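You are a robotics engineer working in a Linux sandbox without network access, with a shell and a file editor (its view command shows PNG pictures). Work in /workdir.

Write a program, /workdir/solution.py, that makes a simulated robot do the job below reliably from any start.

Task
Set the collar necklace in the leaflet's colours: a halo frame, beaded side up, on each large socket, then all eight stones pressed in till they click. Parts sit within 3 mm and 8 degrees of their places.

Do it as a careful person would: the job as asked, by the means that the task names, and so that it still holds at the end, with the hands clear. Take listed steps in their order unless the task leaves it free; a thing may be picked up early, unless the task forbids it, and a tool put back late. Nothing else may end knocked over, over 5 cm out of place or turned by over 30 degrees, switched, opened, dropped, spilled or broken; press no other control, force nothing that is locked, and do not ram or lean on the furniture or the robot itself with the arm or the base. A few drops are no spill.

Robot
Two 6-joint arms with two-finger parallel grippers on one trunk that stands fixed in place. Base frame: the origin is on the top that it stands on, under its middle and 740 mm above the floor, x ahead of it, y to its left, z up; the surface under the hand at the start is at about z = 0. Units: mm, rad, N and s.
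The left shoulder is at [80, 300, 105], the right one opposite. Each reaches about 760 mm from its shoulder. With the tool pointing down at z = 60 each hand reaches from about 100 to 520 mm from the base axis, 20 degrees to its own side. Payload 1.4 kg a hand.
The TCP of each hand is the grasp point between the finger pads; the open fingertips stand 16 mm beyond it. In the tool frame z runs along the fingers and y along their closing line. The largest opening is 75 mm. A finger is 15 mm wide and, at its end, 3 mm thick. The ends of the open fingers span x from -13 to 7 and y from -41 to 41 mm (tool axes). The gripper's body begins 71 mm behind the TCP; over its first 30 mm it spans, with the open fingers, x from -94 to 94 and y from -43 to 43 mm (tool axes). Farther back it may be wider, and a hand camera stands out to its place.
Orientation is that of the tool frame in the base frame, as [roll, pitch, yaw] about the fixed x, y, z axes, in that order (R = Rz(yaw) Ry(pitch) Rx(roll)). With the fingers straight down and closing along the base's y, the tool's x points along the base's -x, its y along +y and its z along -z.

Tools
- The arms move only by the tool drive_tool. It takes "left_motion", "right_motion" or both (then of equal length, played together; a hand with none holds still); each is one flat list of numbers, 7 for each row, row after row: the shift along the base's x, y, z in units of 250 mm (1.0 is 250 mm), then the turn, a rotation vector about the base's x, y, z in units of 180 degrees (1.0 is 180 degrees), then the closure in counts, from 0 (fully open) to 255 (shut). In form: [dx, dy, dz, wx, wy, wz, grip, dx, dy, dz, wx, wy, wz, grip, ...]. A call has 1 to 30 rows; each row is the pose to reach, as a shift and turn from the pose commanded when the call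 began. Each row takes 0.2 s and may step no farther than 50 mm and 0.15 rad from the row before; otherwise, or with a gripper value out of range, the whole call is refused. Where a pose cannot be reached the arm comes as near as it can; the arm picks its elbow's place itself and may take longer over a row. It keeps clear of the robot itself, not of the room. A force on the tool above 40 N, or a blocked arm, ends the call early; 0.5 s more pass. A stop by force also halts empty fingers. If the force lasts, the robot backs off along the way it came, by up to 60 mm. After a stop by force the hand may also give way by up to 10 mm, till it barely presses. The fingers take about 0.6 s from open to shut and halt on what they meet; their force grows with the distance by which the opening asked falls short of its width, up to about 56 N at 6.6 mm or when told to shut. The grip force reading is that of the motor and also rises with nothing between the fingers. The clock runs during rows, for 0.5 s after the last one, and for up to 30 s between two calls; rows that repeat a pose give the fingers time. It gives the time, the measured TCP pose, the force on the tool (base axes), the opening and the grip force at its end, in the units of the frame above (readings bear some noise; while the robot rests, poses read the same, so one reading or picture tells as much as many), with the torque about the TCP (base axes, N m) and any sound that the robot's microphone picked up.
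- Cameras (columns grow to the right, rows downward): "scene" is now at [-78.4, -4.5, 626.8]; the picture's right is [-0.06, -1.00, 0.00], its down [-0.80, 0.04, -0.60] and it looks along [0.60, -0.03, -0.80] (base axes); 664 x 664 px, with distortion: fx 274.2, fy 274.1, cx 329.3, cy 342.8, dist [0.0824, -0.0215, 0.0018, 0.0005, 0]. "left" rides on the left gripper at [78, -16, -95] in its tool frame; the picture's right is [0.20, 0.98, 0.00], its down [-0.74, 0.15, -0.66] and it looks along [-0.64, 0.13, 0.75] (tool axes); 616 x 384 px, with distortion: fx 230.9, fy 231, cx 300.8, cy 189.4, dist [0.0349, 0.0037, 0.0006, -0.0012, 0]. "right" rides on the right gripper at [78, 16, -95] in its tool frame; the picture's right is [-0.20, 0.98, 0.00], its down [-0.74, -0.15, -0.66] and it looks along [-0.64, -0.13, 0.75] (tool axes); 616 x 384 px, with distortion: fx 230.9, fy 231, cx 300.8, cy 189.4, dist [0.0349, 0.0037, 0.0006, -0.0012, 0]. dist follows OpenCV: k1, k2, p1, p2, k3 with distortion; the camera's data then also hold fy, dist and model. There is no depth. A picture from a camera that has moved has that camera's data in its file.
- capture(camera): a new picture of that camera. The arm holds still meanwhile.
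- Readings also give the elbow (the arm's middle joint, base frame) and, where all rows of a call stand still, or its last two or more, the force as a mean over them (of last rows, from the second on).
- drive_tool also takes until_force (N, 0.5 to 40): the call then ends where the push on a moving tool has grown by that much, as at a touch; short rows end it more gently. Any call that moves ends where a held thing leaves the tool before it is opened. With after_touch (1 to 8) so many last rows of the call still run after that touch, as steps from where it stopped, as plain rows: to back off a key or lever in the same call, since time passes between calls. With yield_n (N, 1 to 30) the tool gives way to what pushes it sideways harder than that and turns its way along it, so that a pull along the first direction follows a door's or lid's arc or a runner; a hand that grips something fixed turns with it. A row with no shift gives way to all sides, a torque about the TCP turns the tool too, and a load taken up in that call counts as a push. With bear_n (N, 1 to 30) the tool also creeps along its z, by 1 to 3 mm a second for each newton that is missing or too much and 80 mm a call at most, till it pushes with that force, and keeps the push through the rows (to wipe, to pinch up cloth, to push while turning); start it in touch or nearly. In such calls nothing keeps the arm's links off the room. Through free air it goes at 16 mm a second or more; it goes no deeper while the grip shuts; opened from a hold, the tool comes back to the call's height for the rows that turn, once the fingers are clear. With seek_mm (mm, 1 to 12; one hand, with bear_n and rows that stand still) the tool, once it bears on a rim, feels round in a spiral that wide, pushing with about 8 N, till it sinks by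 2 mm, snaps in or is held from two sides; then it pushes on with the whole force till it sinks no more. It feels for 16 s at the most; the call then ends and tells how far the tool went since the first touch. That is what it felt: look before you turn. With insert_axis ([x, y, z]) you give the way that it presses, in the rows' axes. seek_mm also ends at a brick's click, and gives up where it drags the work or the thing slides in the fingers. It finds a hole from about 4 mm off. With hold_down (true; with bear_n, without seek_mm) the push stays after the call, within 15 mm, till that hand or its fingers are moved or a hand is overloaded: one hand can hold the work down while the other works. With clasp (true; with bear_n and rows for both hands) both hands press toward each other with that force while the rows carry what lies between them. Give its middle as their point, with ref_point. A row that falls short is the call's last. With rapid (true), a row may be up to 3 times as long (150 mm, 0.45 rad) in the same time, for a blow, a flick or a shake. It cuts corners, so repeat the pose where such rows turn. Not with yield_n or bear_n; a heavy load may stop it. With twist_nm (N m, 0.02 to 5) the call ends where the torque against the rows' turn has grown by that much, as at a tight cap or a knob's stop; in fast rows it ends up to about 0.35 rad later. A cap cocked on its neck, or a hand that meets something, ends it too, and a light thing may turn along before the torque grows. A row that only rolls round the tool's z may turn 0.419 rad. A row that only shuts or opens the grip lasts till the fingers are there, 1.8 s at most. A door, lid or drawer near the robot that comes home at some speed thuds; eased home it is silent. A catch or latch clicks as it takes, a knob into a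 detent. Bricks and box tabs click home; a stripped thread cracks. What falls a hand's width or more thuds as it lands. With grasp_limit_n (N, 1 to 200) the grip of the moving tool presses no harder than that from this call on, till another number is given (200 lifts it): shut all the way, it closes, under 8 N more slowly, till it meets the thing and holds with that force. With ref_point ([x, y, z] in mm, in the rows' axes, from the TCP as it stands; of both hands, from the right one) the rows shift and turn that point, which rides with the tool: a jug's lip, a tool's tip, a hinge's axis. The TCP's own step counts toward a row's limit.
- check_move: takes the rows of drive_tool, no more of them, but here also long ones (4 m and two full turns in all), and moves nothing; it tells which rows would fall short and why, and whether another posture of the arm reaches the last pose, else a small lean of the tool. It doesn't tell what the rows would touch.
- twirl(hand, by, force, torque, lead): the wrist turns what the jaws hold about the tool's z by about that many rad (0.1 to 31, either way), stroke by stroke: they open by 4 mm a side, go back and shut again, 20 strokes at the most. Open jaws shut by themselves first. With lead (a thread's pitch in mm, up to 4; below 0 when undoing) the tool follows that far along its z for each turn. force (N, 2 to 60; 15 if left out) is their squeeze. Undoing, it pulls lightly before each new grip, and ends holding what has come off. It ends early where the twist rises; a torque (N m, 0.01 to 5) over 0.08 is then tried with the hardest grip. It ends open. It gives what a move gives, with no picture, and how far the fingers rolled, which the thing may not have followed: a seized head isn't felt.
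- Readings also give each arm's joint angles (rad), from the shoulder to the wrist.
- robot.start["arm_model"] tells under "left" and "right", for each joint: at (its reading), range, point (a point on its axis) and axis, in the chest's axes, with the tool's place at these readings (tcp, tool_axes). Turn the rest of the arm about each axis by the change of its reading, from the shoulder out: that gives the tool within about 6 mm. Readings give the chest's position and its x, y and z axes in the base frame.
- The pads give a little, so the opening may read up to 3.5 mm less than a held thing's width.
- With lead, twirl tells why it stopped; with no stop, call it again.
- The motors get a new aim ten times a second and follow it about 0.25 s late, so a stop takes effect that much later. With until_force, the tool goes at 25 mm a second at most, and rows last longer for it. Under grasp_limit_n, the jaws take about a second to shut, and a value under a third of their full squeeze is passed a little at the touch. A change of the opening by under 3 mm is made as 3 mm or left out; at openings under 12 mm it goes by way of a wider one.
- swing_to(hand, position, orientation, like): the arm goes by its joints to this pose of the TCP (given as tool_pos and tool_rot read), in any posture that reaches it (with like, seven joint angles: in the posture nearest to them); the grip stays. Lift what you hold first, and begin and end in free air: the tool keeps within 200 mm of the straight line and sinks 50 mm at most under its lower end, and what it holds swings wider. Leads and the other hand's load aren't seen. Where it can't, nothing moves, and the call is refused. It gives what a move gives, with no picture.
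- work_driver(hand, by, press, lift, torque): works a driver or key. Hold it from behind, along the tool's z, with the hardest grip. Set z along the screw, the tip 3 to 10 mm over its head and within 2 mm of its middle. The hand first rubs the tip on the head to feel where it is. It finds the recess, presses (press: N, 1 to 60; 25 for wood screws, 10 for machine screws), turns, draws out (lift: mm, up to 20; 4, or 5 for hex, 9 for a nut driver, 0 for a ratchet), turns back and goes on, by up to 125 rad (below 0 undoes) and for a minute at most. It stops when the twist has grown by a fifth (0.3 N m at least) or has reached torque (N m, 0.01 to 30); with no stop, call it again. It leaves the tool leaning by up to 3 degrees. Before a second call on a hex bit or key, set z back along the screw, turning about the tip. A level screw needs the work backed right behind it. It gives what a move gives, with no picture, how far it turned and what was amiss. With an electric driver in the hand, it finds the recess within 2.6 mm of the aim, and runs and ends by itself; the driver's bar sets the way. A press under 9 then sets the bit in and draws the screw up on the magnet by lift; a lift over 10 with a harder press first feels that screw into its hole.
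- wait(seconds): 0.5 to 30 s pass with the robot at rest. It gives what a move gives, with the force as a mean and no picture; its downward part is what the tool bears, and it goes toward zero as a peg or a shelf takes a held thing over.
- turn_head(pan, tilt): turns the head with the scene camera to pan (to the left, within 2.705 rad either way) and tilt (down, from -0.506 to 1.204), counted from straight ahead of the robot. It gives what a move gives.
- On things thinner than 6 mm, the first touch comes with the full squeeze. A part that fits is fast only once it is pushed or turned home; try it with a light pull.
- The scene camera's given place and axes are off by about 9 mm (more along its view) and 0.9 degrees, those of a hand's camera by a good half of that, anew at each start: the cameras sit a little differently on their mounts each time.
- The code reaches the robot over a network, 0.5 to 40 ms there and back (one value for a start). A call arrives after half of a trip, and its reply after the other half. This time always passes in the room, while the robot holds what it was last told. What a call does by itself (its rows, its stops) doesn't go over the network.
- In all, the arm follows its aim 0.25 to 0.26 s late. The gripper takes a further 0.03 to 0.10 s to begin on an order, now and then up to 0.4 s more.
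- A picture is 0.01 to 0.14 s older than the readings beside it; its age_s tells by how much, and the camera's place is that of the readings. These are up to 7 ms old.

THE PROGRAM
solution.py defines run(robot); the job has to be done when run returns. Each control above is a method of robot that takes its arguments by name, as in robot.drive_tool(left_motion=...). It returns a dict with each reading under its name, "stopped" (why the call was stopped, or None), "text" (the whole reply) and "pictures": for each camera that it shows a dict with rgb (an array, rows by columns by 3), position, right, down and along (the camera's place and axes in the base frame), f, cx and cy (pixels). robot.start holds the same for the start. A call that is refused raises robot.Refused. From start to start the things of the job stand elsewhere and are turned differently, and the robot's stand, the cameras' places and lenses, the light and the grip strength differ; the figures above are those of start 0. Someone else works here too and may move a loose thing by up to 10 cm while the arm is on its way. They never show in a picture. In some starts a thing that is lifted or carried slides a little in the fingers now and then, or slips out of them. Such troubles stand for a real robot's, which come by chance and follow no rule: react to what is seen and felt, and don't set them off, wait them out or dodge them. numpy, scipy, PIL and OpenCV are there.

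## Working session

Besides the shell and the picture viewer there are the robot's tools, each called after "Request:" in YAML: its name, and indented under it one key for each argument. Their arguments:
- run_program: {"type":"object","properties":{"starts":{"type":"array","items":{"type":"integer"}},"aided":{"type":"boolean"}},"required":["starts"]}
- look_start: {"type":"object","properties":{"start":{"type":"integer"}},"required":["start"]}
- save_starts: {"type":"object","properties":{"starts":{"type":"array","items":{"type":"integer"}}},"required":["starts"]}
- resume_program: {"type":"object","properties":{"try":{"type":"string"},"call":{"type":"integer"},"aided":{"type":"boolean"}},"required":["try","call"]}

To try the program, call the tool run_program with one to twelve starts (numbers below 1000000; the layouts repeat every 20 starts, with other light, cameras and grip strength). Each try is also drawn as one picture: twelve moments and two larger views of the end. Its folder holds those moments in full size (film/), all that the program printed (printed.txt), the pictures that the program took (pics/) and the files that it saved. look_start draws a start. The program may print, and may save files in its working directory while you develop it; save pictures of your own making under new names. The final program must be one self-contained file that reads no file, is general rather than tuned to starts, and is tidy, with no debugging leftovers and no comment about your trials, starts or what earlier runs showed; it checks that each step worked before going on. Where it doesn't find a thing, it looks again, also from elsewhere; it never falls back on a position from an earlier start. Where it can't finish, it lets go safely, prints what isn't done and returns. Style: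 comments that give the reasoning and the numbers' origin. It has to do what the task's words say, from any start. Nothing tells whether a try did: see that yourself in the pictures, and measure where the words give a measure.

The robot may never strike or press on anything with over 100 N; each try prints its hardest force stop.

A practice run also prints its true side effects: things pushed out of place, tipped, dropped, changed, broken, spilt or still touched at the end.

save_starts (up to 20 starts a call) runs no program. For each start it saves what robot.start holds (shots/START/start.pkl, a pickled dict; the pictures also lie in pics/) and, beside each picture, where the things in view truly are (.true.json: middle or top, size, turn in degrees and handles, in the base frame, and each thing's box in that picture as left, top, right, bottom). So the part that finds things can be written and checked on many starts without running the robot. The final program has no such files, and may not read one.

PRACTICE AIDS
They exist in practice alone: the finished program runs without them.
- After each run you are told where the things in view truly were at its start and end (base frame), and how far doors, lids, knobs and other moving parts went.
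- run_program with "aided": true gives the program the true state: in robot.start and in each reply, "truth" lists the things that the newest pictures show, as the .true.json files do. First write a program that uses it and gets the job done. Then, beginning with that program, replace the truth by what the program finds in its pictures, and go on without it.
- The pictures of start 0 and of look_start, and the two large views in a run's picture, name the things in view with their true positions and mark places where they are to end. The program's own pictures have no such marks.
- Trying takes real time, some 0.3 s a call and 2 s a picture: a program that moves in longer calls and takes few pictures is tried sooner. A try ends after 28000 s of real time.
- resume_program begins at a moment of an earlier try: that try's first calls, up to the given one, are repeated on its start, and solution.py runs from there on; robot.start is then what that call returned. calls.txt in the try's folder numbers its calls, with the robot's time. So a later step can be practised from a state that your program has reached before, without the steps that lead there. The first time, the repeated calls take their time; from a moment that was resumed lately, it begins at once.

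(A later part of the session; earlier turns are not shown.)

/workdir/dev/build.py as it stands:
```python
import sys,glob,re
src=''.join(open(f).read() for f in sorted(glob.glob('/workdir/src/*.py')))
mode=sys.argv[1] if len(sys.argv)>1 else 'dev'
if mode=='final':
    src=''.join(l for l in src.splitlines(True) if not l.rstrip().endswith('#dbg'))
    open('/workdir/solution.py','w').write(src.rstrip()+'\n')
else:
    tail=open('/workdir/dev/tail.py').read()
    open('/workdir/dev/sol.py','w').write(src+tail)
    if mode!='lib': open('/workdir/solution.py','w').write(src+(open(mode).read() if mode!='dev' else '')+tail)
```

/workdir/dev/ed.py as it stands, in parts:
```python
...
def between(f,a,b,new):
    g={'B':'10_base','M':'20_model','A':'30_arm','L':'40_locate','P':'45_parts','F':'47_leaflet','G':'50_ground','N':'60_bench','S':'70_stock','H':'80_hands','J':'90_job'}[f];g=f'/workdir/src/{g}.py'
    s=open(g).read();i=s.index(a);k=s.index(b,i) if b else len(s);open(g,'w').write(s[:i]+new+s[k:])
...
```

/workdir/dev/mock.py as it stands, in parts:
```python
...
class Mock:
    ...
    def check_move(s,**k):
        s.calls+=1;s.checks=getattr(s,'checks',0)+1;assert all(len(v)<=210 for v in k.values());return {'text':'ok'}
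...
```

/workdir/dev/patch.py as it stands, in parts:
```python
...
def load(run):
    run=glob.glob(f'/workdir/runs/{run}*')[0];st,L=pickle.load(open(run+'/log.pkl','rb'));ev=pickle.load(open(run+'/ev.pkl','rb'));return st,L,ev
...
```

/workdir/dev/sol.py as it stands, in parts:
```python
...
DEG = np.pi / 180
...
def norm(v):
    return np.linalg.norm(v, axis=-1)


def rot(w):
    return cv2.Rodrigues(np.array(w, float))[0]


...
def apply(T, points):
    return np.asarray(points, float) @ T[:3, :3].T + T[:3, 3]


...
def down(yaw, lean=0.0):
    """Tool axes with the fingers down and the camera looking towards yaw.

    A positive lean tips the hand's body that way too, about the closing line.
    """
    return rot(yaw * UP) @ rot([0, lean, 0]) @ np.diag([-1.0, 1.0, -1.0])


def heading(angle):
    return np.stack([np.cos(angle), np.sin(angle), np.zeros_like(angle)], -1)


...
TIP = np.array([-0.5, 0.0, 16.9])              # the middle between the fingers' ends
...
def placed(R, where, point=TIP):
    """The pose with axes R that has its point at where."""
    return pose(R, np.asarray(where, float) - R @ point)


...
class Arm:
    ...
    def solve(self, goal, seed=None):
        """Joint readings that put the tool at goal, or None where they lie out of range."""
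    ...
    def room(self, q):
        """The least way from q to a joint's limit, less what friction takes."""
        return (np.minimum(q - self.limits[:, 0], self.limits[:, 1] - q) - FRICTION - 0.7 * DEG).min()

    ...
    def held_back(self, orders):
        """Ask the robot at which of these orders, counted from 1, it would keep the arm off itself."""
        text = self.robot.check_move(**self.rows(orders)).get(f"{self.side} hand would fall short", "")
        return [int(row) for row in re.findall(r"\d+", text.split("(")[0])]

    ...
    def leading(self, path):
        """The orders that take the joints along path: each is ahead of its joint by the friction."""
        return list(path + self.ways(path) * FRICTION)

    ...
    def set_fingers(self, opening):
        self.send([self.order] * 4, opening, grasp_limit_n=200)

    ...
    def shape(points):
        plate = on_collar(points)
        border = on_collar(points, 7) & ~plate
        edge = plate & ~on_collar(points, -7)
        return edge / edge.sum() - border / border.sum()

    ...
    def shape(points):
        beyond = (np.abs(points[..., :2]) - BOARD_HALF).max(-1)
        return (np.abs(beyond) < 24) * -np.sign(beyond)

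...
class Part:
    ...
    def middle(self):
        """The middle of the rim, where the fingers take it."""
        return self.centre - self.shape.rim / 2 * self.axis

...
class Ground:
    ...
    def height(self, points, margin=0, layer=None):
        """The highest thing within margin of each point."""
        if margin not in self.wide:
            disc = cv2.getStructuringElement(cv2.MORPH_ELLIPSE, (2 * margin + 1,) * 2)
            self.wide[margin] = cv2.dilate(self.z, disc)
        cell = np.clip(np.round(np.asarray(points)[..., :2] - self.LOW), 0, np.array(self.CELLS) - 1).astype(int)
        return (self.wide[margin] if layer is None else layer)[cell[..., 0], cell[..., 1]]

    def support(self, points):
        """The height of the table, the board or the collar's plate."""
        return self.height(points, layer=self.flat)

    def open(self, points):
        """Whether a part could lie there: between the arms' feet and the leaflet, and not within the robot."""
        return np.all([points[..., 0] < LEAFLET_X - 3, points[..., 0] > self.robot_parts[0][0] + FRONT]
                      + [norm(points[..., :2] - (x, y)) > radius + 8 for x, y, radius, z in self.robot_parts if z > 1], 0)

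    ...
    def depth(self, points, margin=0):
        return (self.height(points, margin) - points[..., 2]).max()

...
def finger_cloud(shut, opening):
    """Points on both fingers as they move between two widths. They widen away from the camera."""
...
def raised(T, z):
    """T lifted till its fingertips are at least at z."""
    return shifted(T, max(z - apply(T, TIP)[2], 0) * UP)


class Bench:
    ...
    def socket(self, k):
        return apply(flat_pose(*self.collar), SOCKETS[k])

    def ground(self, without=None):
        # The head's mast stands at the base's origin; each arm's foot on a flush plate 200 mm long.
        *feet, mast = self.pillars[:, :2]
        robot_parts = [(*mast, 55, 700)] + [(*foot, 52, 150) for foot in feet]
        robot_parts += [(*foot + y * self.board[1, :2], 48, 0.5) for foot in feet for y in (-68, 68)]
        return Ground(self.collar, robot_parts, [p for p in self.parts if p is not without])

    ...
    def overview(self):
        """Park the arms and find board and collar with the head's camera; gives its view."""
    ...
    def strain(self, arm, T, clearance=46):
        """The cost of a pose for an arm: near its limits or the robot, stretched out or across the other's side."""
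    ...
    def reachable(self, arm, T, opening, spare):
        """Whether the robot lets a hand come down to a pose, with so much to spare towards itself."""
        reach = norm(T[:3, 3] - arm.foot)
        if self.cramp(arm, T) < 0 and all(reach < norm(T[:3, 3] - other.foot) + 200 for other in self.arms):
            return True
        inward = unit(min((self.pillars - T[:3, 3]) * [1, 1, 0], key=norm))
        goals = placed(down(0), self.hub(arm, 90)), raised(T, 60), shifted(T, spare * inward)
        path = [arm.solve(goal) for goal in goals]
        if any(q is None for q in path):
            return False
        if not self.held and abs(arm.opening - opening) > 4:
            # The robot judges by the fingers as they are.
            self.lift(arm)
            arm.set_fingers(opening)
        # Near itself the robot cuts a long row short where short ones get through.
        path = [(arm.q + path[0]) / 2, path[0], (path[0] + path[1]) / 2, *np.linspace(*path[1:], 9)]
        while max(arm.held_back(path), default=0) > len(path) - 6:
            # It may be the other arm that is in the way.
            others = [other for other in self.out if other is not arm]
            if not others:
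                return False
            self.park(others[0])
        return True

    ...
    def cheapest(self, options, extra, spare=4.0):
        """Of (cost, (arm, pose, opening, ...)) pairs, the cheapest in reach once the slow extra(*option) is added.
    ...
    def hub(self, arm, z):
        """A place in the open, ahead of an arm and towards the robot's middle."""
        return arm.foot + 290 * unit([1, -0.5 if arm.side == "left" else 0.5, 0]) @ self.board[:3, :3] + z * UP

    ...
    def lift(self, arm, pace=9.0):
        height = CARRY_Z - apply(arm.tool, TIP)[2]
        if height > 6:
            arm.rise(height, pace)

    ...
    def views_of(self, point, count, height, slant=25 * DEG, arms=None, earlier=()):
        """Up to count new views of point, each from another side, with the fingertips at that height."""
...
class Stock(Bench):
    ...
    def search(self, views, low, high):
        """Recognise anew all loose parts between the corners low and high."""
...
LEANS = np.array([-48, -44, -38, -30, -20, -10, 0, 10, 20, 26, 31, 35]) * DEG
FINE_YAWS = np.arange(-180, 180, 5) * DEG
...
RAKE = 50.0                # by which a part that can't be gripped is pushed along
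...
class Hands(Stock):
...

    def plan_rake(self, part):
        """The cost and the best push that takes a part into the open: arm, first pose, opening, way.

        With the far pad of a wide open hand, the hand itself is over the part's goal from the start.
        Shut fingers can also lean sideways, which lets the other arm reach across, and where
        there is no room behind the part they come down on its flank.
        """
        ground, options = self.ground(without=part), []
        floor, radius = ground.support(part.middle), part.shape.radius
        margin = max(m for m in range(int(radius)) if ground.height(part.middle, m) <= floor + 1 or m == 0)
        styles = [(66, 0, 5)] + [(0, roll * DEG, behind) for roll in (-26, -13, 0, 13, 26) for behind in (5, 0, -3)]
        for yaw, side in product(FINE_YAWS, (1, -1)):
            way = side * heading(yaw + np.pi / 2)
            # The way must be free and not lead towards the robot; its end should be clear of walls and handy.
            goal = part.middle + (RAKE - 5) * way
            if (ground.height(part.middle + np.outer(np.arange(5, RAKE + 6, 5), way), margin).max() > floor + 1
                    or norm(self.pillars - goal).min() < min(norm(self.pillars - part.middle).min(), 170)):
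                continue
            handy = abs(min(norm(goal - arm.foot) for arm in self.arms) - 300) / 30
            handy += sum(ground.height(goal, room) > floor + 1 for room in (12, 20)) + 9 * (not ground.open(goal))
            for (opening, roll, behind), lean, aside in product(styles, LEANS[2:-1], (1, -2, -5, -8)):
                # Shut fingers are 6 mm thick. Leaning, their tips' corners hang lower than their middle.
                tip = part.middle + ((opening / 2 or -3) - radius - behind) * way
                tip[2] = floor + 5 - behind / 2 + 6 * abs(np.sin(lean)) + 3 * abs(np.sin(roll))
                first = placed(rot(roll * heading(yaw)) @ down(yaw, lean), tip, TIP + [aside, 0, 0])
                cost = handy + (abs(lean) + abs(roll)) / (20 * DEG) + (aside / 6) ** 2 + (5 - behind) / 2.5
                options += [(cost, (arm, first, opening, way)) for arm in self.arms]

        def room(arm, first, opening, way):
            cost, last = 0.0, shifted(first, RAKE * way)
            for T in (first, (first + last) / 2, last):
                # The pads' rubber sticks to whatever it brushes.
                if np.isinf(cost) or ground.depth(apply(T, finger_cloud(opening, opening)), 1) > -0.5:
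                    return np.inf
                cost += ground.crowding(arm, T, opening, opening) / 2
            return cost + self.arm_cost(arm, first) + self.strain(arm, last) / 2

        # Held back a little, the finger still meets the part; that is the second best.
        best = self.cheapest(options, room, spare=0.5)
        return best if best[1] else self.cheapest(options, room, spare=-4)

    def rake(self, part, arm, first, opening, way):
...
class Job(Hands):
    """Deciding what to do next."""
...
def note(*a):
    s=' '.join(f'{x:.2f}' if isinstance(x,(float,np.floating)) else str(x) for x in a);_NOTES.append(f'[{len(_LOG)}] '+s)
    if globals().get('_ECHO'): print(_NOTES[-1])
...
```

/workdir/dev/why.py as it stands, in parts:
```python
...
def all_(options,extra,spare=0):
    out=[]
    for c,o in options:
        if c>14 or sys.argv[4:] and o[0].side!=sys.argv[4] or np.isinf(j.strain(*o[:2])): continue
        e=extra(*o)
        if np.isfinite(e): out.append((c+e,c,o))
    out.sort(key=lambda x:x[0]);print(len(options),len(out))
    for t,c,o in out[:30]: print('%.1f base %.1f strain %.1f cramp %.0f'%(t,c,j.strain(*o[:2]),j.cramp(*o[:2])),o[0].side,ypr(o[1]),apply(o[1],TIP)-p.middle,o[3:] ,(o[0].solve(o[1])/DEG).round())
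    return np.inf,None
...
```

```bash
cd /workdir && cat > /tmp/q.py <<'EOF'
import sys;sys.argv=['x','17','-153','-104']
sys.path.insert(0,'/workdir/dev')
from why import *
g=j.ground(without=p);print(p.middle,p.top,p.shape.radius)
for yaw,lean,roll in [(0,0,-13),(0,10,-13),(0,10,-26),(0,20,-13),(0,20,-26),(10,10,-13),(20,10,-13),(-10,10,-13),(0,26,-13)]:
    s=''
    for aside in (1,-0.5,-2,-3.5,-5):
        way=heading((yaw+90)*DEG);behind=-3
        tip=p.middle+(-3-p.shape.radius-behind)*way;tip[2]=5-behind/2+6*abs(np.sin(lean*DEG))+3*abs(np.sin(roll*DEG))
        T=placed(rot(roll*DEG*heading(yaw*DEG))@down(yaw*DEG,lean*DEG),tip,TIP+[aside,0,0])
        F=apply(T,finger_cloud(0,0));low=F[F[:,2]<12]
        s+=' | %.1f: d0 %.1f d1 %.1f gap %.1f low %.1f'%(aside,g.depth(F,0),g.depth(F,1),-145-low[:,0].max(),F[:,2].min())
    print(yaw,lean,roll,s)
EOF
python3 dev/build.py lib; python3 /tmp/q.py
```

```text
red mini stone [-154.6  -104.88    7.29] 35.0 base [ 119.22 -216.81    7.29] [520, 102]
[-153.26 -104.98    5.37] 11.15422277124797 6.55
0 0 -13  | 1.0: d0 0.9 d1 3.1 gap -1.8 low 6.9 | -0.5: d0 0.9 d1 0.9 gap -0.3 low 6.9 | -2.0: d0 -1.9 d1 0.9 gap 1.2 low 6.9 | -3.5: d0 -1.9 d1 -1.9 gap 2.7 low 6.9 | -5.0: d0 -1.9 d1 -1.9 gap 4.2 low 6.9
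0 10 -13  | 1.0: d0 1.6 d1 3.3 gap -2.5 low 6.9 | -0.5: d0 1.4 d1 1.4 gap -1.0 low 7.2 | -2.0: d0 1.1 d1 1.1 gap 0.5 low 7.4 | -3.5: d0 -1.2 d1 -1.2 gap 1.9 low 7.7 | -5.0: d0 -1.5 d1 -1.5 gap 3.4 low 7.9
0 10 -26  | 1.0: d0 2.0 d1 3.5 gap -6.9 low 7.0 | -0.5: d0 1.8 d1 1.8 gap -1.0 low 7.2 | -2.0: d0 1.6 d1 1.6 gap 0.5 low 7.4 | -3.5: d0 -0.5 d1 -0.5 gap 1.9 low 7.7 | -5.0: d0 -0.7 d1 -0.7 gap 3.4 low 7.9
0 20 -13  | 1.0: d0 2.5 d1 3.5 gap -7.6 low 6.9 | -0.5: d0 2.0 d1 2.0 gap -6.2 low 7.4 | -2.0: d0 1.5 d1 1.5 gap -4.8 low 7.9 | -3.5: d0 -0.3 d1 1.0 gap 1.4 low 8.4 | -5.0: d0 -0.8 d1 -0.8 gap 2.8 low 8.9
0 20 -26  | 1.0: d0 2.7 d1 3.6 gap -12.3 low 7.0 | -0.5: d0 2.3 d1 2.3 gap -10.9 low 7.5 | -2.0: d0 1.8 d1 1.8 gap -4.8 low 8.0 | -3.5: d0 0.2 d1 1.3 gap -3.4 low 8.4 | -5.0: d0 -0.2 d1 -0.2 gap 2.8 low 8.9
10 10 -13  | 1.0: d0 3.1 d1 4.6 gap -3.8 low 6.9 | -0.5: d0 1.4 d1 2.0 gap -2.1 low 7.2 | -2.0: d0 1.1 d1 1.1 gap -0.4 low 7.4 | -3.5: d0 -0.8 d1 0.6 gap 1.1 low 7.7 | -5.0: d0 -1.5 d1 -1.5 gap 2.7 low 7.9
20 10 -13  | 1.0: d0 4.4 d1 5.1 gap -4.7 low 6.9 | -0.5: d0 2.0 d1 3.9 gap -2.9 low 7.2 | -2.0: d0 1.1 d1 1.5 gap -1.0 low 7.4 | -3.5: d0 0.0 d1 0.6 gap 0.4 low 7.7 | -5.0: d0 -1.5 d1 -0.5 gap 2.2 low 7.9
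-10 10 -13  | 1.0: d0 1.6 d1 1.6 gap -1.9 low 6.9 | -0.5: d0 1.4 d1 1.4 gap -0.5 low 7.2 | -2.0: d0 -1.0 d1 1.1 gap 0.9 low 7.4 | -3.5: d0 -1.2 d1 -1.2 gap 2.4 low 7.7 | -5.0: d0 -1.5 d1 -1.5 gap 3.8 low 7.9
0 26 -13  | 1.0: d0 3.0 d1 3.7 gap -12.6 low 6.9 | -0.5: d0 2.4 d1 2.4 gap -11.3 low 7.6 | -2.0: d0 1.8 d1 1.8 gap -9.9 low 8.2 | -3.5: d0 0.3 d1 1.1 gap -3.7 low 8.8 | -5.0: d0 -0.4 d1 -0.4 gap 2.5 low 9.5
```

```bash
cd /workdir && python3 - <<'EOF'
import sys;sys.path.insert(0,'/workdir/dev');from ed import *
sub(H,"""        # Held back a little, the finger still meets the part; that is the second best.
        best = self.cheapest(options, room, spare=0.5)
        return best if best[1] else self.cheapest(options, room, spare=-4)
""","""        # Held back a little, the finger still meets the part.
        return self.cheapest(options, room, spare=1.5)
""")
sub(H,"for behind in (5, 0, -3)]","for behind in (5, 0, -3, -6)]")
sub(H,"LEANS[2:-1], (1, -2, -5, -8))","LEANS[2:-1], (1, -1.5, -3.5, -5.5, -8))")
EOF
python3 dev/build.py dev/exp16.py
```

```text
(no output)
```

Request:
run_program:
  starts: [357,317,377]
  aided: true

```text
start 357: the program ran to its end; ended at 1151 s after 7021 calls; force stops 0; side effects: none; picture: runs/048_start357/film.png
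truly, at the start (base frame, mm): gold halo frame middle [287.0, 33.0, 17.0], turned -90.0 degrees; black halo frame middle [287.0, 89.0, 17.0], turned -90.0 degrees; gold halo frame middle [287.0, -293.0, 17.0], turned -90.0 degrees; black halo frame middle [287.0, -237.0, 17.0], turned -90.0 degrees; gold halo frame middle [231.0, 89.0, 17.0], turned -90.0 degrees; teal snap stone middle [337.0, -302.0, 15.0], turned 149.0 degrees; pink snap stone middle [269.0, -22.0, 15.0], turned 65.0 degrees; purple snap stone middle [410.0, -64.0, 19.0], turned 59.0 degrees; pink snap stone middle [131.0, -101.0, 15.0], turned -96.0 degrees; teal snap stone middle [197.0, -130.0, 17.0], turned 40.0 degrees; white mini snap middle [217.0, -83.0, 15.0], turned 120.0 degrees; red mini snap middle [114.0, -207.0, 5.0], turned 65.0 degrees; white mini snap middle [291.0, -149.0, 14.0], turned 31.0 degrees; necklace leaflet middle [537.0, -102.0, 133.0], turned -90.0 degrees; necklace project board middle [267.0, -102.0, 9.0], turned -90.0 degrees; collar necklace middle [263.0, -102.0, 11.0], turned -90.0 degrees
truly, at the end (base frame, mm): gold halo frame middle [287.0, 33.0, 17.0], turned -90.0 degrees; black halo frame middle [287.0, 89.0, 17.0], turned -90.0 degrees; gold halo frame middle [287.0, -293.0, 17.0], turned -90.0 degrees; black halo frame middle [287.0, -237.0, 17.0], turned -90.0 degrees; gold halo frame middle [231.0, 89.0, 17.0], turned -90.0 degrees; teal snap stone middle [337.0, -302.0, 15.0], turned 149.0 degrees; pink snap stone middle [269.0, -22.0, 15.0], turned 65.0 degrees; purple snap stone middle [410.0, -64.0, 19.0], turned 59.0 degrees; pink snap stone middle [131.0, -101.0, 15.0], turned -96.0 degrees; teal snap stone middle [197.0, -130.0,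 17.0], turned 40.0 degrees; white mini snap middle [217.0, -83.0, 15.0], turned 120.0 degrees; red mini snap middle [102.0, -202.0, 5.0], turned 63.0 degrees; white mini snap middle [291.0, -149.0, 14.0], turned 31.0 degrees; collar necklace middle [263.0, -102.0, 11.0], turned -90.0 degrees; necklace project board middle [267.0, -102.0, 9.0], turned -90.0 degrees; necklace leaflet middle [537.0, -102.0, 133.0], turned -90.0 degrees
Setback: the right hand ends 19 mm short of its goal; the robot keeps it off itself.
Setback: no hand can get at the red mini stone.
Setback: no hand can get at the red mini stone.
calls 7021 real s 1682 cpu 507

start 317: the program ran to its end; ended at 728 s after 1934 calls; force stops 0; side effects: none; picture: runs/048_start317/film.png
truly, at the start (base frame, mm): gold halo frame middle [287.0, 33.0, 17.0], turned -90.0 degrees; black halo frame middle [287.0, 89.0, 17.0], turned -90.0 degrees; gold halo frame middle [287.0, -293.0, 17.0], turned -90.0 degrees; black halo frame middle [287.0, -237.0, 17.0], turned -90.0 degrees; gold halo frame middle [231.0, 89.0, 17.0], turned -90.0 degrees; teal snap stone middle [337.0, -302.0, 15.0], turned 149.0 degrees; pink snap stone middle [269.0, -22.0, 15.0], turned 65.0 degrees; purple snap stone middle [410.0, -64.0, 19.0], turned 59.0 degrees; pink snap stone middle [131.0, -101.0, 15.0], turned -96.0 degrees; teal snap stone middle [197.0, -130.0, 17.0], turned 40.0 degrees; white mini snap middle [217.0, -83.0, 15.0], turned 120.0 degrees; red mini snap middle [114.0, -207.0, 5.0], turned 65.0 degrees; necklace leaflet middle [537.0, -102.0, 133.0], turned -90.0 degrees; necklace project board middle [267.0, -102.0, 9.0], turned -90.0 degrees; collar necklace middle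 [263.0, -102.0, 11.0], turned -90.0 degrees
truly, at the end (base frame, mm): gold halo frame middle [287.0, 33.0, 17.0], turned -90.0 degrees; black halo frame middle [287.0, 89.0, 17.0], turned -90.0 degrees; gold halo frame middle [287.0, -293.0, 17.0], turned -90.0 degrees; black halo frame middle [287.0, -237.0, 17.0], turned -90.0 degrees; gold halo frame middle [231.0, 89.0, 17.0], turned -90.0 degrees; teal snap stone middle [337.0, -302.0, 15.0], turned 149.0 degrees; pink snap stone middle [269.0, -22.0, 15.0], turned 65.0 degrees; purple snap stone middle [410.0, -64.0, 19.0], turned 59.0 degrees; pink snap stone middle [131.0, -101.0, 15.0], turned -96.0 degrees; teal snap stone middle [197.0, -130.0, 17.0], turned 40.0 degrees; white mini snap middle [217.0, -83.0, 15.0], turned 120.0 degrees; red mini snap middle [285.0, -114.0, 13.0], turned 43.0 degrees; white mini snap middle [291.0, -149.0, 14.0], turned 31.0 degrees; collar necklace middle [263.0, -102.0, 11.0], turned -90.0 degrees; necklace project board middle [267.0, -102.0, 9.0], turned -90.0 degrees; necklace leaflet middle [537.0, -102.0, 133.0], turned -90.0 degrees
Setback: the right hand ends 19 mm short of its goal; the robot keeps it off itself.
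calls 1934 real s 677 cpu 200

start 377: the program ran to its end; ended at 991 s after 2309 calls; force stops 0; side effects: none; picture: runs/048_start377/film.png
truly, at the start (base frame, mm): gold halo frame middle [287.0, 33.0, 17.0], turned -90.0 degrees; black halo frame middle [287.0, 89.0, 17.0], turned -90.0 degrees; gold halo frame middle [287.0, -293.0, 17.0], turned -90.0 degrees; black halo frame middle [287.0, -237.0, 17.0], turned -90.0 degrees; gold halo frame middle [231.0, 89.0, 17.0], turned -90.0 degrees; teal snap stone middle [337.0, -302.0, 15.0], turned 149.0 degrees; pink snap stone middle [269.0, -22.0, 15.0], turned 65.0 degrees; purple snap stone middle [410.0, -64.0, 19.0], turned 59.0 degrees; pink snap stone middle [131.0, -101.0, 15.0], turned -96.0 degrees; teal snap stone middle [197.0, -130.0, 17.0], turned 40.0 degrees; white mini snap middle [217.0, -83.0, 15.0], turned 120.0 degrees; red mini snap middle [114.0, -207.0, 5.0], turned 65.0 degrees; white mini snap middle [291.0, -149.0, 14.0], turned 31.0 degrees; necklace leaflet middle [537.0, -102.0, 133.0], turned -90.0 degrees; necklace project board middle [267.0, -102.0, 9.0], turned -90.0 degrees; collar necklace middle [263.0, -102.0, 11.0], turned -90.0 degrees
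truly, at the end (base frame, mm): gold halo frame middle [287.0, 33.0, 17.0], turned -90.0 degrees; black halo frame middle [287.0, 89.0, 17.0], turned -90.0 degrees; gold halo frame middle [287.0, -293.0, 17.0], turned -90.0 degrees; black halo frame middle [287.0, -237.0, 17.0], turned -90.0 degrees; gold halo frame middle [231.0, 89.0, 17.0], turned -90.0 degrees; teal snap stone middle [337.0, -302.0, 15.0], turned 149.0 degrees; pink snap stone middle [269.0, -22.0, 15.0], turned 65.0 degrees; purple snap stone middle [410.0, -64.0, 19.0], turned 59.0 degrees; pink snap stone middle [131.0, -101.0, 15.0], turned -96.0 degrees; teal snap stone middle [197.0, -130.0, 17.0], turned 40.0 degrees; white mini snap middle [217.0, -83.0, 15.0], turned 119.0 degrees; red mini snap middle [276.0, -99.0, 13.0], turned -74.0 degrees; white mini snap middle [291.0, -149.0, 14.0], turned 31.0 degrees; collar necklace middle [263.0, -102.0, 11.0], turned -90.0 degrees; necklace project board middle [267.0, -102.0, 9.0], turned -90.0 degrees; necklace leaflet middle [537.0, -102.0, 133.0], turned -90.0 degrees
Setback: the right hand ends 20 mm short of its goal; the robot keeps it off itself.
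Setback: the right hand ends 20 mm short of its goal; the robot keeps it off itself.
calls 2309 real s 923 cpu 349
```

```bash
cd /workdir && for s in 357 317 377; do echo == $s; grep -E "handle|rake|raking|truth|!!|grip|steer|down|pinch" runs/048_start$s/notes.txt | cut -c1-150 | head -n 50; done
```

```text
== 357
[60] == handle red mini stone [-153.95 -104.82    7.86] 40.10 -> None
[60] grip red mini stone inf None
[359] rake? 15.92 inf
[359] rake right [-155.68 -108.91   12.16] [0. 1. 0.] [-0.44  0.   -0.9 ] 0
[364] truth [([114.0, -207.0, 5.0], 35)]
[364] !!  the right hand ends 19 mm short of its goal; the robot keeps it off itself
[398] == handle red mini stone [-154.05 -104.21    8.57] 38.27 -> None
[398] grip red mini stone inf None
[683] rake? 15.69 inf
[683] rake right [-154.72 -108.54   12.16] [-0.26  0.97  0.  ] [-0.42 -0.11 -0.9 ] 0
[690] steer 3 [ 1.15 -0.01 -0.73]
[692] raking [0.66 1.16 2.25]
[694] raking [-2.31 -2.19 -0.49]
[696] raking [-1.57 -0.51 -0.94]
[698] raking [-0.35  0.19 -0.98]
[700] raking [-0.7  -1.29 -0.51]
[701] truth [([102.0, -202.0, 5.0], 34)]
[737] == handle red mini stone [-164.88  -98.59    7.49] 46.34 -> None
[786] grip red mini stone inf None
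[3840] rake? inf inf
[3840] truth [([102.0, -202.0, 5.0], 34)]
[3840] !!  no hand can get at the red mini stone
[3882] == handle red mini stone [-164.97  -98.61    7.45] 44.68 -> None
[3928] grip red mini stone inf None
[7021] rake? inf inf
[7021] truth [([102.0, -202.0, 5.0], 34)]
[7021] !!  no hand can get at the red mini stone
== 317
[58] == handle red mini stone [-154.11 -104.92    7.77] 39.04 -> None
[58] grip red mini stone inf None
[223] rake? 14.82 inf
[223] rake right [-155.22 -109.51   12.16] [-0.17  0.98  0.  ] [-0.43 -0.08 -0.9 ] 0
[228] truth [([114.0, -207.0, 5.0], 35)]
[228] !!  the right hand ends 19 mm short of its goal; the robot keeps it off itself
[261] == handle red mini stone [-154.8  -104.5     8.75] 0.00 -> None
[266] grip red mini stone inf None
[933] rake? 17.15 inf
[933] rake right [-155.64 -108.25    9.3 ] [-0.17  0.98  0.  ] [-0.17 -0.03 -0.98] 0
[948] steer 5 [-1.36 -0.39  0.16]
[950] raking [ 0.42 -1.5   2.43]
[952] raking [ 1.01 -5.79  1.82]
[954] raking [ -1.17 -11.29   1.32]
[956] raking [ 1.34  6.38 -2.69]
[958] raking [-2.91  0.25 -4.75]
[959] truth [([100.0, -190.0, 5.0], 35)]
[985] == handle red mini stone [-167.86  -86.18    7.95] 35.00 -> None
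[1056] grip red mini stone 14.83 ('right', 70, 20, 0.7, 0.3, 5)
[1857] rake? 10.74 12.43
[1857] rake right [-161.32  -94.8     6.55] [-0.57  0.82  0.  ] [-0.02 -0.28 -0.96] 0
[1863] steer 3 [0.75 0.74 0.16]
[1865] raking [-0.36  1.27  1.57]
[1867] raking [-0.65 -4.09 -1.87]
[1869] raking [ 0.15 -1.5  -1.67]
[1871] raking [ 0.96  0.82 -0.2 ]
[1873] raking [ 0.38 -0.04 -0.75]
[1874] truth [([71.0, -150.0, 5.0], 35)]
[1894] == handle red mini stone [-196.22  -45.99    7.96] 35.00 -> None
[1897] grip red mini stone 4.55 ('right', 75, 20, 1.2, 1.7, 9)
[1903] steer 1 [ 0.2   0.85 -2.94]
[1915] steer 7 [ 0.48  0.11 -0.29]
[1916] pinch [-0.42 -0.44  0.29]
[1920] down [ 20. -10.   8.] 1.06 -13.60 0.00
[1926] steer 2 [ 0.31 -0.06  1.12]
[1932] truth [([285.0, -114.0, 13.0], 34)]
== 377
[55] == handle red mini stone [-154.54 -104.43    8.75] 0.00 -> None
[63] grip red mini stone inf None
[233] rake? 13.65 inf
[233] rake right [-154.72 -108.27    9.3 ] [-0.34  0.94  0.  ] [-0.16 -0.06 -0.98] 0
[237] truth [([114.0, -207.0, 5.0], 35)]
[237] !!  the right hand ends 20 mm short of its goal; the robot keeps it off itself
[267] == handle red mini stone [-154.54 -104.37    8.75] 0.00 -> None
[275] grip red mini stone inf None
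[897] rake? 15.69 inf
[897] rake right [-157.54 -107.92   12.89] [0. 1. 0.] [-0.52  0.   -0.86] 0
[902] truth [([114.0, -207.0, 5.0], 35)]
[902] !!  the right hand ends 20 mm short of its goal; the robot keeps it off itself
[936] == handle red mini stone [-155.13 -103.55    7.95] 35.00 -> None
[940] grip red mini stone inf None
[1453] rake? 16.26 inf
[1453] rake right [-154.61 -108.23    9.3 ] [-0.26  0.97  0.  ] [-0.17 -0.04 -0.98] 0
[1464] steer 2 [0.62 0.42 1.2 ]
[1466] raking [1.7  1.64 3.11]
[1468] raking [ 4.59 -5.13  2.26]
[1470] raking [ 0.05 -9.27  1.9 ]
[1472] raking [-2.15  6.24 -2.94]
[1474] raking [-3.3  -1.19 -3.46]
[1475] truth [([100.0, -190.0, 7.0], 90)]
[1519] == handle red mini stone [-167.47  -84.69    6.55] 90.00 -> None
[1591] grip red mini stone 22.68 ('right', 45, 10, -1.5, 2.4, 9)
[2229] rake? 10.21 18.08
[2229] rake right [-165.65  -96.51    7.2 ] [0. 1. 0.] [-0.17 -0.43 -0.89] 0
[2241] steer 2 [ 0.7  -0.19 -0.06]
[2243] raking [0.36 1.42 1.17]
[2245] raking [-2.62 -7.76  0.2 ]
[2247] raking [-1.75 -5.54  1.3 ]
[2249] raking [-0.58 -2.68  1.42]
[2251] raking [ 1.22  1.66 -0.73]
[2252] truth [([93.0, -137.0, 7.0], 90)]
[2272] == handle red mini stone [-176.28  -33.84    6.55] 90.00 -> None
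[2277] grip red mini stone 9.02 ('right', -10, -20, 1.2, 2.7, 9)
[2283] steer 2 [ 0.87  0.91 -0.28]
[2290] steer 4 [ 0.26 -0.24  0.41]
[2291] pinch [-0.41 -0.32 -0.11]
[2295] down [10.  0.  8.] 6.01 70.30 44.30
[2301] steer 2 [-0.    0.64  0.02]
[2307] truth [([276.0, -99.0, 13.0], 34)]
```

```bash
cd /workdir && python3 - <<'EOF'
import pickle,re,numpy as np,collections
from scipy.spatial.transform import Rotation as Ro
np.set_printoptions(precision=1,suppress=True,linewidth=200)
st,L=pickle.load(open(f'runs/048_start357/log.pkl','rb'));out=[];C=collections.Counter()
for i,(name,k,c) in enumerate(L):
    if name=='drive_tool': P={s:(np.array(c[s+'_tool_pos']),Ro.from_euler('xyz',c[s+'_tool_rot'])) for s in('left','right')}
    if name=='check_move' and 790<i<3840:
        s='right' if 'right_motion' in k else 'left';p,R=P[s]
        rows=np.reshape(k[s+'_motion'],(-1,7))
        if len(rows)!=12: continue
        def ps(row):
            M=(Ro.from_rotvec(row[3:6]*np.pi)*R).as_matrix();roll=np.arcsin(M[2,1])
            return p+250*row[:3],np.degrees([np.arctan2(-M[0,1],M[1,1]),np.arcsin(M[2,0]/np.cos(roll)),roll]),(p+250*row[:3]+M[:,2]*16.9)
        t=c.get(s+' hand would fall short','ok')
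        m=re.search(r'row (\d+): (.*?); short by ([\d.]+)',t)
        C[s,m and m[1],m and m[2]]+=1
        if m and int(m[1])>5: out.append((-int(m[1]),float(m[3]),i,s,*ps(rows[int(m[1])-1]),rows[0,6]))
for k,v in C.most_common(): print(k,v)
out.sort(key=lambda x:x[:2])
for o in out[:25]: print(*o)
EOF
```

```text
('right', '4', "the arm would meet the robot's body") 1671
('left', '7', "the arm would meet the robot's body") 597
('right', '4', 'joint 6 at its end (1 is at the shoulder)') 466
('left', '8', "the arm would meet the robot's body") 205
('right', '5', "the arm would meet the robot's body") 24
('left', '6', "the arm would meet the robot's body") 17
('left', '4', 'the arm would meet the other arm') 12
('left', '6', 'the arm would meet the other arm') 8
('left', '5', 'the arm would meet the other arm') 6
-8 6.0 3236 left [  84.6 -218.    68. ] [ 31.8  13.  -29.9] [  85.7 -227.    53.7] 255.0
-8 6.0 3629 left [  82.9 -219.    68.2] [ 31.8  12.9 -29.9] [  84.  -228.    53.9] 255.0
-8 7.0 2179 left [  88.  -219.8   67.1] [ 31.8  13.  -29.9] [  89.  -228.8   52.8] 255.0
-8 7.0 2520 left [  88.9 -217.    66.5] [ 21.4   2.1 -30.4] [  91.5 -225.2   51.9] 255.0
-8 7.0 2577 left [  88.4 -217.1   66.6] [ 26.7   2.6 -30.2] [  91.5 -225.    52.1] 255.0
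-8 7.0 2611 left [  86.1 -220.6   67.3] [ 31.8  13.  -29.9] [  87.2 -229.6   53. ] 255.0
-8 7.0 2686 left [  90.6 -215.2   67.3] [ 31.7  13.  -29.9] [  91.7 -224.2   53. ] 255.0
-8 7.0 2959 left [  88.3 -216.3   67.6] [ 31.8  13.  -29.9] [  89.4 -225.3   53.3] 255.0
-8 7.0 2961 left [  86.5 -217.1   67.8] [ 31.8  13.  -29.9] [  87.5 -226.1   53.5] 255.0
-8 7.0 3452 left [  87.2 -218.9   67.8] [ 31.6  22.7 -29.8] [  85.7 -228.9   54.3] 255.0
-8 7.0 3454 left [  80.2 -220.1   66.7] [ 21.5   2.2 -30.3] [  82.7 -228.3   52.1] 255.0
-8 7.0 3761 left [  86.1 -215.9   67.9] [ 26.4  22.2 -30. ] [  83.9 -225.7   54.3] 255.0
-8 8.0 1563 left [  89.6 -219.9   65.9] [ 26.7   2.6 -30.2] [  92.8 -227.8   51.3] 255.0
-8 8.0 1575 left [  89.5 -222.4   66. ] [ 26.5  12.5 -30.1] [  89.9 -231.5   51.7] 255.0
-8 8.0 1648 left [  87.5 -220.7   65.8] [ 21.4   2.1 -30.4] [  90.1 -228.9   51.3] 255.0
-8 8.0 1674 left [  87.3 -220.9   66. ] [ 26.7   2.6 -30.2] [  90.4 -228.9   51.4] 255.0
-8 8.0 1748 left [  89.9 -219.9   65.8] [ 21.4   2.1 -30.4] [  92.5 -228.1   51.2] 255.0
-8 8.0 1807 left [  85.6 -221.4   65.9] [ 21.5   2.1 -30.3] [  88.1 -229.6   51.3] 255.0
-8 8.0 1821 left [  87.6 -223.3   66.6] [ 31.8  13.  -29.9] [  88.7 -232.3   52.3] 255.0
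-8 8.0 1832 left [  85.4 -221.8   66. ] [ 26.7   2.6 -30.2] [  88.5 -229.7   51.4] 255.0
-8 8.0 1934 left [  90.4 -219.    66.1] [ 21.3  12.  -30.2] [  90.2 -228.1   51.8] 255.0
-8 8.0 1942 left [  83.6 -222.1   65.9] [ 21.5   2.2 -30.3] [  86.2 -230.3   51.4] 255.0
-8 8.0 1945 left [  92.1 -217.9   66.6] [ 31.7  13.  -29.9] [  93.2 -226.9   52.3] 255.0
-8 8.0 2000 left [  90.9 -220.7   66.6] [ 31.6  22.7 -29.8] [  89.5 -230.7   53.1] 255.0
-8 8.0 2024 left [  89.8 -218.9   66.8] [ 31.7  13.  -29.9] [  90.9 -227.9   52.6] 255.0
```

```bash
cd /workdir && cat > dev/exp17.py <<'EOF'
def run(robot):
    job=Job(robot);job.overview();arm=job.arms[1]
    job.views_of(job.socket(2),3,55,arms=[arm]);job.views_of(np.array([-120,-60,10.]),2,45,arms=[arm])
    job.lift(arm);arm.set_fingers(0)
    def chk(path):
        r=robot.check_move(**arm.rows(path));t=str(r.get('right hand would fall short','ok'))
        m=re.search(r'row (\d+): (.*?); short by ([\d.]+)',t)
        return '%2s:%-3d'%(m[1],float(m[3])) if m else '  ok  '
    for mid in ([-165,-98.6,8.],[-153.8,-104.3,8.]):
      note(mid,'leans -20 -10 0 10 20 30')
      for roll in (0,-13,-26,-39,-52):
        for yaw in (-45,-30,-15,0,15):
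          s=''
          for lean in (-20,-10,0,10,20,30):
            way=heading(90*DEG)
            R=rot(roll*DEG*heading(yaw*DEG))@down(yaw*DEG,lean*DEG)
            T=placed(R,np.array(mid)-9*way,TIP+[-2,0,0])
            goals=placed(down(0),job.hub(arm,90)),raised(T,60),T
            p=[arm.solve(g) for g in goals]
            if any(q is None for q in p): s+=' noik ';continue
            s+=chk([(arm.q+p[0])/2,p[0],(p[0]+p[1])/2]+list(np.linspace(p[1],p[2],9)))+('*' if np.isinf(job.strain(arm,T)) else ' ')
          note('roll %3d yaw %3d'%(roll,yaw),s)
EOF
python3 dev/build.py dev/exp17.py
```

```text
(no output)
```

Request:
run_program:
  starts: [357]
  aided: true

```text
start 357: the program ran to its end; ended at 49 s after 227 calls; force stops 0; side effects: none; picture: runs/049_start357/film.png
truly, at the start (base frame, mm): gold halo frame middle [287.0, 33.0, 17.0], turned -90.0 degrees; black halo frame middle [287.0, 89.0, 17.0], turned -90.0 degrees; gold halo frame middle [287.0, -293.0, 17.0], turned -90.0 degrees; black halo frame middle [287.0, -237.0, 17.0], turned -90.0 degrees; gold halo frame middle [231.0, 89.0, 17.0], turned -90.0 degrees; teal snap stone middle [337.0, -302.0, 15.0], turned 149.0 degrees; pink snap stone middle [269.0, -22.0, 15.0], turned 65.0 degrees; purple snap stone middle [410.0, -64.0, 19.0], turned 59.0 degrees; pink snap stone middle [131.0, -101.0, 15.0], turned -96.0 degrees; teal snap stone middle [197.0, -130.0, 17.0], turned 40.0 degrees; white mini snap middle [217.0, -83.0, 15.0], turned 120.0 degrees; red mini snap middle [114.0, -207.0, 5.0], turned 65.0 degrees; white mini snap middle [291.0, -149.0, 14.0], turned 31.0 degrees; necklace leaflet middle [537.0, -102.0, 133.0], turned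 -90.0 degrees; necklace project board middle [267.0, -102.0, 9.0], turned -90.0 degrees; collar necklace middle [263.0, -102.0, 11.0], turned -90.0 degrees
truly, at the end (base frame, mm): gold halo frame middle [287.0, 33.0, 17.0], turned -90.0 degrees; black halo frame middle [287.0, 89.0, 17.0], turned -90.0 degrees; gold halo frame middle [231.0, 89.0, 17.0], turned -90.0 degrees; pink snap stone middle [269.0, -22.0, 15.0], turned 65.0 degrees; purple snap stone middle [410.0, -64.0, 19.0], turned 59.0 degrees; pink snap stone middle [131.0, -101.0, 15.0], turned -96.0 degrees; teal snap stone middle [197.0, -130.0, 17.0], turned 40.0 degrees; white mini snap middle [217.0, -83.0, 15.0], turned 120.0 degrees; red mini snap middle [114.0, -207.0, 5.0], turned 65.0 degrees; collar necklace middle [263.0, -102.0, 11.0], turned -90.0 degrees; necklace project board middle [267.0, -102.0, 9.0], turned -90.0 degrees; necklace leaflet middle [537.0, -102.0, 133.0], turned -90.0 degrees
calls 227 real s 53 cpu 6
```

```bash
cd /workdir && tail -n 52 runs/049_start357/notes.txt | cut -d' ' -f2- | cut -c1-260
```

```text
[-165, -98.6, 8.0] leans -20 -10 0 10 20 30
roll   0 yaw -45  noik  4:40 * 4:43 * 4:45 * 4:46 * 4:46 *
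roll   0 yaw -30  4:5  * 5:7  * 5:5  * 7:9  * 7:4  * 8:4  *
roll   0 yaw -15  4:7  * 4:3  * 5:7  * 5:5  * 5:5  * 5:3   
roll   0 yaw   0  4:7  * 4:3  * 5:7  * 5:7  * 5:7    5:7   
roll   0 yaw  15  4:7  * 4:3  * 5:7  * 5:7  * 5:7    5:7   
roll -13 yaw -45  noik  4:44   4:46 * 4:47 * 4:47 * 4:47 *
roll -13 yaw -30  4:9    4:5    5:7    5:5     ok     ok   
roll -13 yaw -15  4:12   4:8    4:5    5:7    5:7    5:6   
roll -13 yaw   0  4:11 * 4:9    4:6    4:3    5:7    5:7   
roll -13 yaw  15  4:12 * 4:11 * 4:8    4:6    4:5    4:5   
roll -26 yaw -45  noik  4:47   4:47   4:48   4:48   4:47  
roll -26 yaw -30  noik  4:7    4:4    5:6     ok     ok   
roll -26 yaw -15  4:11   4:10   4:7    4:5    5:7    5:6   
roll -26 yaw   0  4:14   4:13   4:11   4:8    4:5    5:7   
roll -26 yaw  15  4:17   4:15   4:14   4:11   4:9    4:5   
roll -39 yaw -45  noik  noik  noik  4:47   4:47   4:46  
roll -39 yaw -30  noik  noik  noik  noik  4:50   4:50  
roll -39 yaw -15  noik  noik  noik  noik  noik  noik 
roll -39 yaw   0  noik  noik  4:12   4:11   noik  noik 
roll -39 yaw  15  4:18   4:17   4:15   4:13   4:12   noik 
roll -52 yaw -45  noik  noik  noik  noik  noik  noik 
roll -52 yaw -30  noik  noik  noik  noik  noik  noik 
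roll -52 yaw -15  noik  noik  noik  noik  noik  noik 
roll -52 yaw   0  noik  noik  noik  noik  noik  noik 
roll -52 yaw  15  noik  noik  noik  noik  noik  noik 
[-153.8, -104.3, 8.0] leans -20 -10 0 10 20 30
roll   0 yaw -45  noik  4:40 * 4:43 * 4:45 * 4:46 * 4:45 *
roll   0 yaw -30  5:5  * 7:4  * 7:4  * 8:8  * 9:8  *  ok  *
roll   0 yaw -15  4:4  * 6:6  * 7:5  *10:10 *  ok  *  ok   
roll   0 yaw   0  4:6  * 5:6  * 8:7  *  ok  *  ok     ok   
roll   0 yaw  15  4:6  * 4:3  * 5:6  * 5:7    5:5    5:3   
roll -13 yaw -45  4:42   4:44   4:46 * 4:46 * 4:46 * 4:45  
roll -13 yaw -30  5:5   10:5     ok     ok     ok     ok   
roll -13 yaw -15  4:6    4:3   11:4     ok     ok     ok   
roll -13 yaw   0  4:7  * 4:4  * 4:3    5:7     ok     ok   
roll -13 yaw  15  4:9  * 4:6  * 4:5    4:3    5:7    5:5   
roll -26 yaw -45  noik  4:46   4:47   4:47   4:46   4:45  
roll -26 yaw -30  4:3     ok     ok     ok     ok     ok   
roll -26 yaw -15  4:6    4:4    5:5     ok     ok     ok   
roll -26 yaw   0  4:10   4:7    4:4    5:7    5:7     ok   
roll -26 yaw  15  4:11 * 4:10   4:7    4:6    5:7    5:7   
roll -39 yaw -45  noik  noik  noik  noik  4:46   4:45  
roll -39 yaw -30  noik  noik  noik  noik  4:49   4:48  
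roll -39 yaw -15  noik  noik  noik  noik  noik  noik 
roll -39 yaw   0  4:10   4:9    4:6    4:4    noik  noik 
roll -39 yaw  15  4:12   4:11   4:9    4:8    4:6    noik 
roll -52 yaw -45  noik  noik  noik  noik  noik  noik 
roll -52 yaw -30  noik  noik  noik  noik  noik  noik 
roll -52 yaw -15  noik  noik  noik  noik  noik  noik 
roll -52 yaw   0  noik  noik  noik  noik  noik  noik 
roll -52 yaw  15  noik  noik  noik  noik  noik  noik 
```

```bash
cd /workdir && python3 - <<'EOF'
import sys;sys.path.insert(0,'/workdir/dev');from ed import *
between(H,"    def plan_rake(self, part):","        def room(arm, first, opening, way):",'''    def plan_rake(self, part):
        """The cost and the best push that takes a part into the open: arm, first pose, opening, way.

        With the far pad of a wide open hand, the hand itself is over the part's goal from the start.
        Shut fingers can also lean sideways or stand askew, which keeps the hand's camera off the
        arm's foot, and where there is no room behind the part they come down on its flank.
        """
        ground, options = self.ground(without=part), []
        floor, radius = ground.support(part.middle), part.shape.radius
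        margin = max(m for m in range(int(radius)) if ground.height(part.middle, m) <= floor + 1 or m == 0)
        styles = [(66, 0, 0, 5), *product([0], np.arange(-26, 27, 13) * DEG, (-25 * DEG, 0, 25 * DEG), (5, 0, -3))]
        for bearing in FINE_YAWS[::2]:
            way = heading(bearing)
            # The way must be free and not lead towards the robot; its end should be clear of walls and handy.
            goal = part.middle + (RAKE - 5) * way
            if (ground.height(part.middle + np.outer(np.arange(5, RAKE + 6, 5), way), margin).max() > floor + 1
                    or norm(self.pillars - goal).min() < min(norm(self.pillars - part.middle).min(), 170)):
                continue
            handy = abs(min(norm(goal - arm.foot) for arm in self.arms) - 300) / 30
            handy += sum(ground.height(goal, room) > floor + 1 for room in (12, 20)) + 9 * (not ground.open(goal))
            for (opening, roll, skew, behind), side, lean in product(styles, (1, -1), LEANS[3:-1]):
                yaw = bearing + skew + side * np.pi / 2
                # Shut fingers are 6 mm thick. Leaning, their tips' corners hang lower than their middle.
                tip = part.middle + ((opening / 2 or -3) - radius - behind) * heading(bearing + skew)
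                tip[2] = floor + 5 - behind / 2 + 6 * abs(np.sin(lean)) + 3 * abs(np.sin(roll))
                R = rot(roll * heading(yaw)) @ down(yaw, lean)
                cost = handy + (abs(lean) + abs(roll) + abs(skew)) / (20 * DEG) + (5 - behind) / 2.5
                options += [(cost + (aside / 6) ** 2, (arm, placed(R, tip, TIP + [aside, 0, 0]), opening, way))
                            for arm in self.arms for aside in (1, -2, -4, -7)]

''')
sub(H,"spare=1.5)","spare=0.5)")
sub(N,"while max(arm.held_back(path), default=0) > len(path) - 6:","while max(arm.held_back(arm.leading(path)), default=0) > len(path) - 6:")
EOF
python3 dev/build.py dev/exp16.py; sed -i 's/if c>14 or/if c>17 or/' dev/why.py; time python3 dev/why.py 17 -153 -104 right 2>&1 | cut -c1-170 | tail -n 32
```

```text
1728 0
41216 369
13.4 base 9.0 strain 2.4 cramp 44 right [165.  -0.  26.] [ -4.73 -13.8   -1.55] (array([-0.17,  0.98,  0.  ]),) [ 78.  -9. 144.  71.  89. -88.]
13.4 base 11.8 strain 1.2 cramp 34 right [ 20.  20. -13.] [-4.13 -7.9   6.19] (array([-0.34,  0.94,  0.  ]),) [ 46.  -0. 137.  67.  93.  28.]
13.5 base 8.1 strain 3.1 cramp 54 right [175.  -0.  26.] [ -2.26 -14.41  -1.55] (array([-0.34,  0.94,  0.  ]),) [ 82. -11. 146.  71.  92. -93.]
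13.6 base 9.8 strain 2.0 cramp 38 right [155.  -0.  26.] [ -7.06 -12.76  -1.55] (array([0., 1., 0.]),) [ 74.  -8. 143.  71.  86. -83.]
13.6 base 9.9 strain 2.4 cramp 46 right [-15. -10. -26.] [ -7.65 -13.33  -1.14] (array([-0.17,  0.98,  0.  ]),) [ 60.  -9. 142.  69. 106.  76.]
13.7 base 10.4 strain 2.0 cramp 39 right [-25. -10. -26.] [ -8.   -12.49  -0.82] (array([0., 1., 0.]),) [ 56.  -8. 142.  71. 104.  81.]
13.9 base 9.5 strain 2.3 cramp 42 right [165. -10.  26.] [ -4.7  -13.73  -0.36] (array([-0.17,  0.98,  0.  ]),) [ 67.  -8. 142.  73.  84. -98.]
14.0 base 10.5 strain 2.3 cramp 46 right [ 20.   0. -26.] [-1.52 -7.52  2.45] (array([-0.34,  0.94,  0.  ]),) [ 67.  -7. 141.  66. 108.  49.]
14.0 base 10.3 strain 1.9 cramp 36 right [155. -10.  26.] [ -7.01 -12.7   -0.36] (array([0., 1., 0.]),) [ 63.  -8. 142.  73.  81. -93.]
14.0 base 9.5 strain 2.5 cramp 46 right [165.  10.  26.] [ -4.74 -13.87  -0.67] (array([-0.17,  0.98,  0.  ]),) [ 89.  -7. 145.  70.  94. -78.]
14.1 base 11.3 strain 2.2 cramp 46 right [ 20.  10. -13.] [-4.33 -8.26  4.03] (array([-0.34,  0.94,  0.  ]),) [ 51. -10. 141.  64.  96.  32.]
14.2 base 10.8 strain 2.0 cramp 39 right [-25. -10. -26.] [ -9.85 -11.8   -1.14] (array([0., 1., 0.]),) [ 56.  -8. 142.  71. 104.  81.]
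14.2 base 11.9 strain 1.7 cramp 45 right [ 30.  20. -13.] [-2.69 -8.49  6.19] (array([-0.5 ,  0.87,  0.  ]),) [ 51.   0. 136.  67.  95.  23.]
14.2 base 10.7 strain 2.3 cramp 47 right [ 30.   0. -26.] [-0.19 -7.67  2.45] (array([-0.5 ,  0.87,  0.  ]),) [ 71.  -9. 142.  65. 109.  44.]
14.2 base 11.9 strain 1.4 cramp 35 right [ 20.  10. -26.] [-4.42 -8.01  4.58] (array([-0.34,  0.94,  0.  ]),) [ 60.  -0. 137.  68. 103.  45.]
14.2 base 11.4 strain 2.2 cramp 53 right [20. 26.  0.] [-3.67 -8.31  6.83] (array([-0.34,  0.94,  0.  ]),) [ 35.   2. 136.  67.  84.  13.]
14.3 base 10.3 strain 2.1 cramp 40 right [155.  10.  26.] [ -7.07 -12.84  -0.67] (array([0., 1., 0.]),) [ 84.  -5. 143.  70.  91. -73.]
14.3 base 9.9 strain 2.0 cramp 38 right [155.  -0.  26.] [ -4.34 -14.03  -1.55] (array([0., 1., 0.]),) [ 73.  -8. 143.  71.  87. -84.]
14.3 base 9.6 strain 2.5 cramp 46 right [165.  10.  26.] [ -1.82 -14.42  -0.2 ] (array([-0.17,  0.98,  0.  ]),) [ 88.  -7. 145.  70.  94. -79.]
14.4 base 12.1 strain 1.4 cramp 35 right [ 30.  10. -26.] [-2.96 -8.66  4.58] (array([-0.5 ,  0.87,  0.  ]),) [ 65.  -1. 138.  67. 105.  40.]
14.4 base 8.6 strain 3.3 cramp 57 right [175.  10.  26.] [ -2.26 -14.48  -0.67] (array([-0.34,  0.94,  0.  ]),) [ 94. -10. 147.  70.  96. -82.]
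14.4 base 10.8 strain 2.1 cramp 39 right [-25. -20. -26.] [ -5.23 -13.45   0.81] (array([0., 1., 0.]),) [ 66.  -8. 142.  72. 110.  90.]
14.5 base 11.8 strain 1.3 cramp 32 right [ 10.  10. -26.] [-2.79 -6.83  4.11] (array([-0.17,  0.98,  0.  ]),) [ 55.   1. 136.  69. 101.  49.]
14.5 base 10.9 strain 2.1 cramp 40 right [-25. -20. -26.] [ -7.98 -12.66  -0.12] (array([0., 1., 0.]),) [ 67.  -8. 142.  72. 110.  91.]
14.5 base 12.6 strain 1.0 cramp 30 right [ 30.  20. -26.] [-2.95 -8.05  6.65] (array([-0.5 ,  0.87,  0.  ]),) [ 59.   7. 133.  70. 101.  36.]
14.5 base 10.4 strain 2.1 cramp 40 right [155.  10.  26.] [ -4.3  -13.88  -0.2 ] (array([0., 1., 0.]),) [ 84.  -5. 143.  70.  92. -74.]
14.6 base 10.8 strain 2.4 cramp 46 right [-15. -10. -26.] [-10.56 -12.78  -1.6 ] (array([-0.17,  0.98,  0.  ]),) [ 61.  -9. 143.  70. 106.  77.]
14.6 base 12.6 strain 1.4 cramp 35 right [ 10.  20. -13.] [-5.43 -7.06  6.19] (array([-0.17,  0.98,  0.  ]),) [ 41.  -1. 137.  67.  91.  33.]
14.6 base 11.4 strain 2.5 cramp 56 right [ 30.  10. -13.] [-2.83 -8.88  4.03] (array([-0.5 ,  0.87,  0.  ]),) [ 55. -10. 141.  64.  97.  27.]
14.6 base 11.1 strain 2.4 cramp 48 right [ 10.  -0. -26.] [ -5.24 -10.62   0.95] (array([-0.17,  0.98,  0.  ]),) [ 63.  -7. 141.  67. 106.  55.]
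real	1m3.351s
user	1m3.262s
sys	0m0.132s
```

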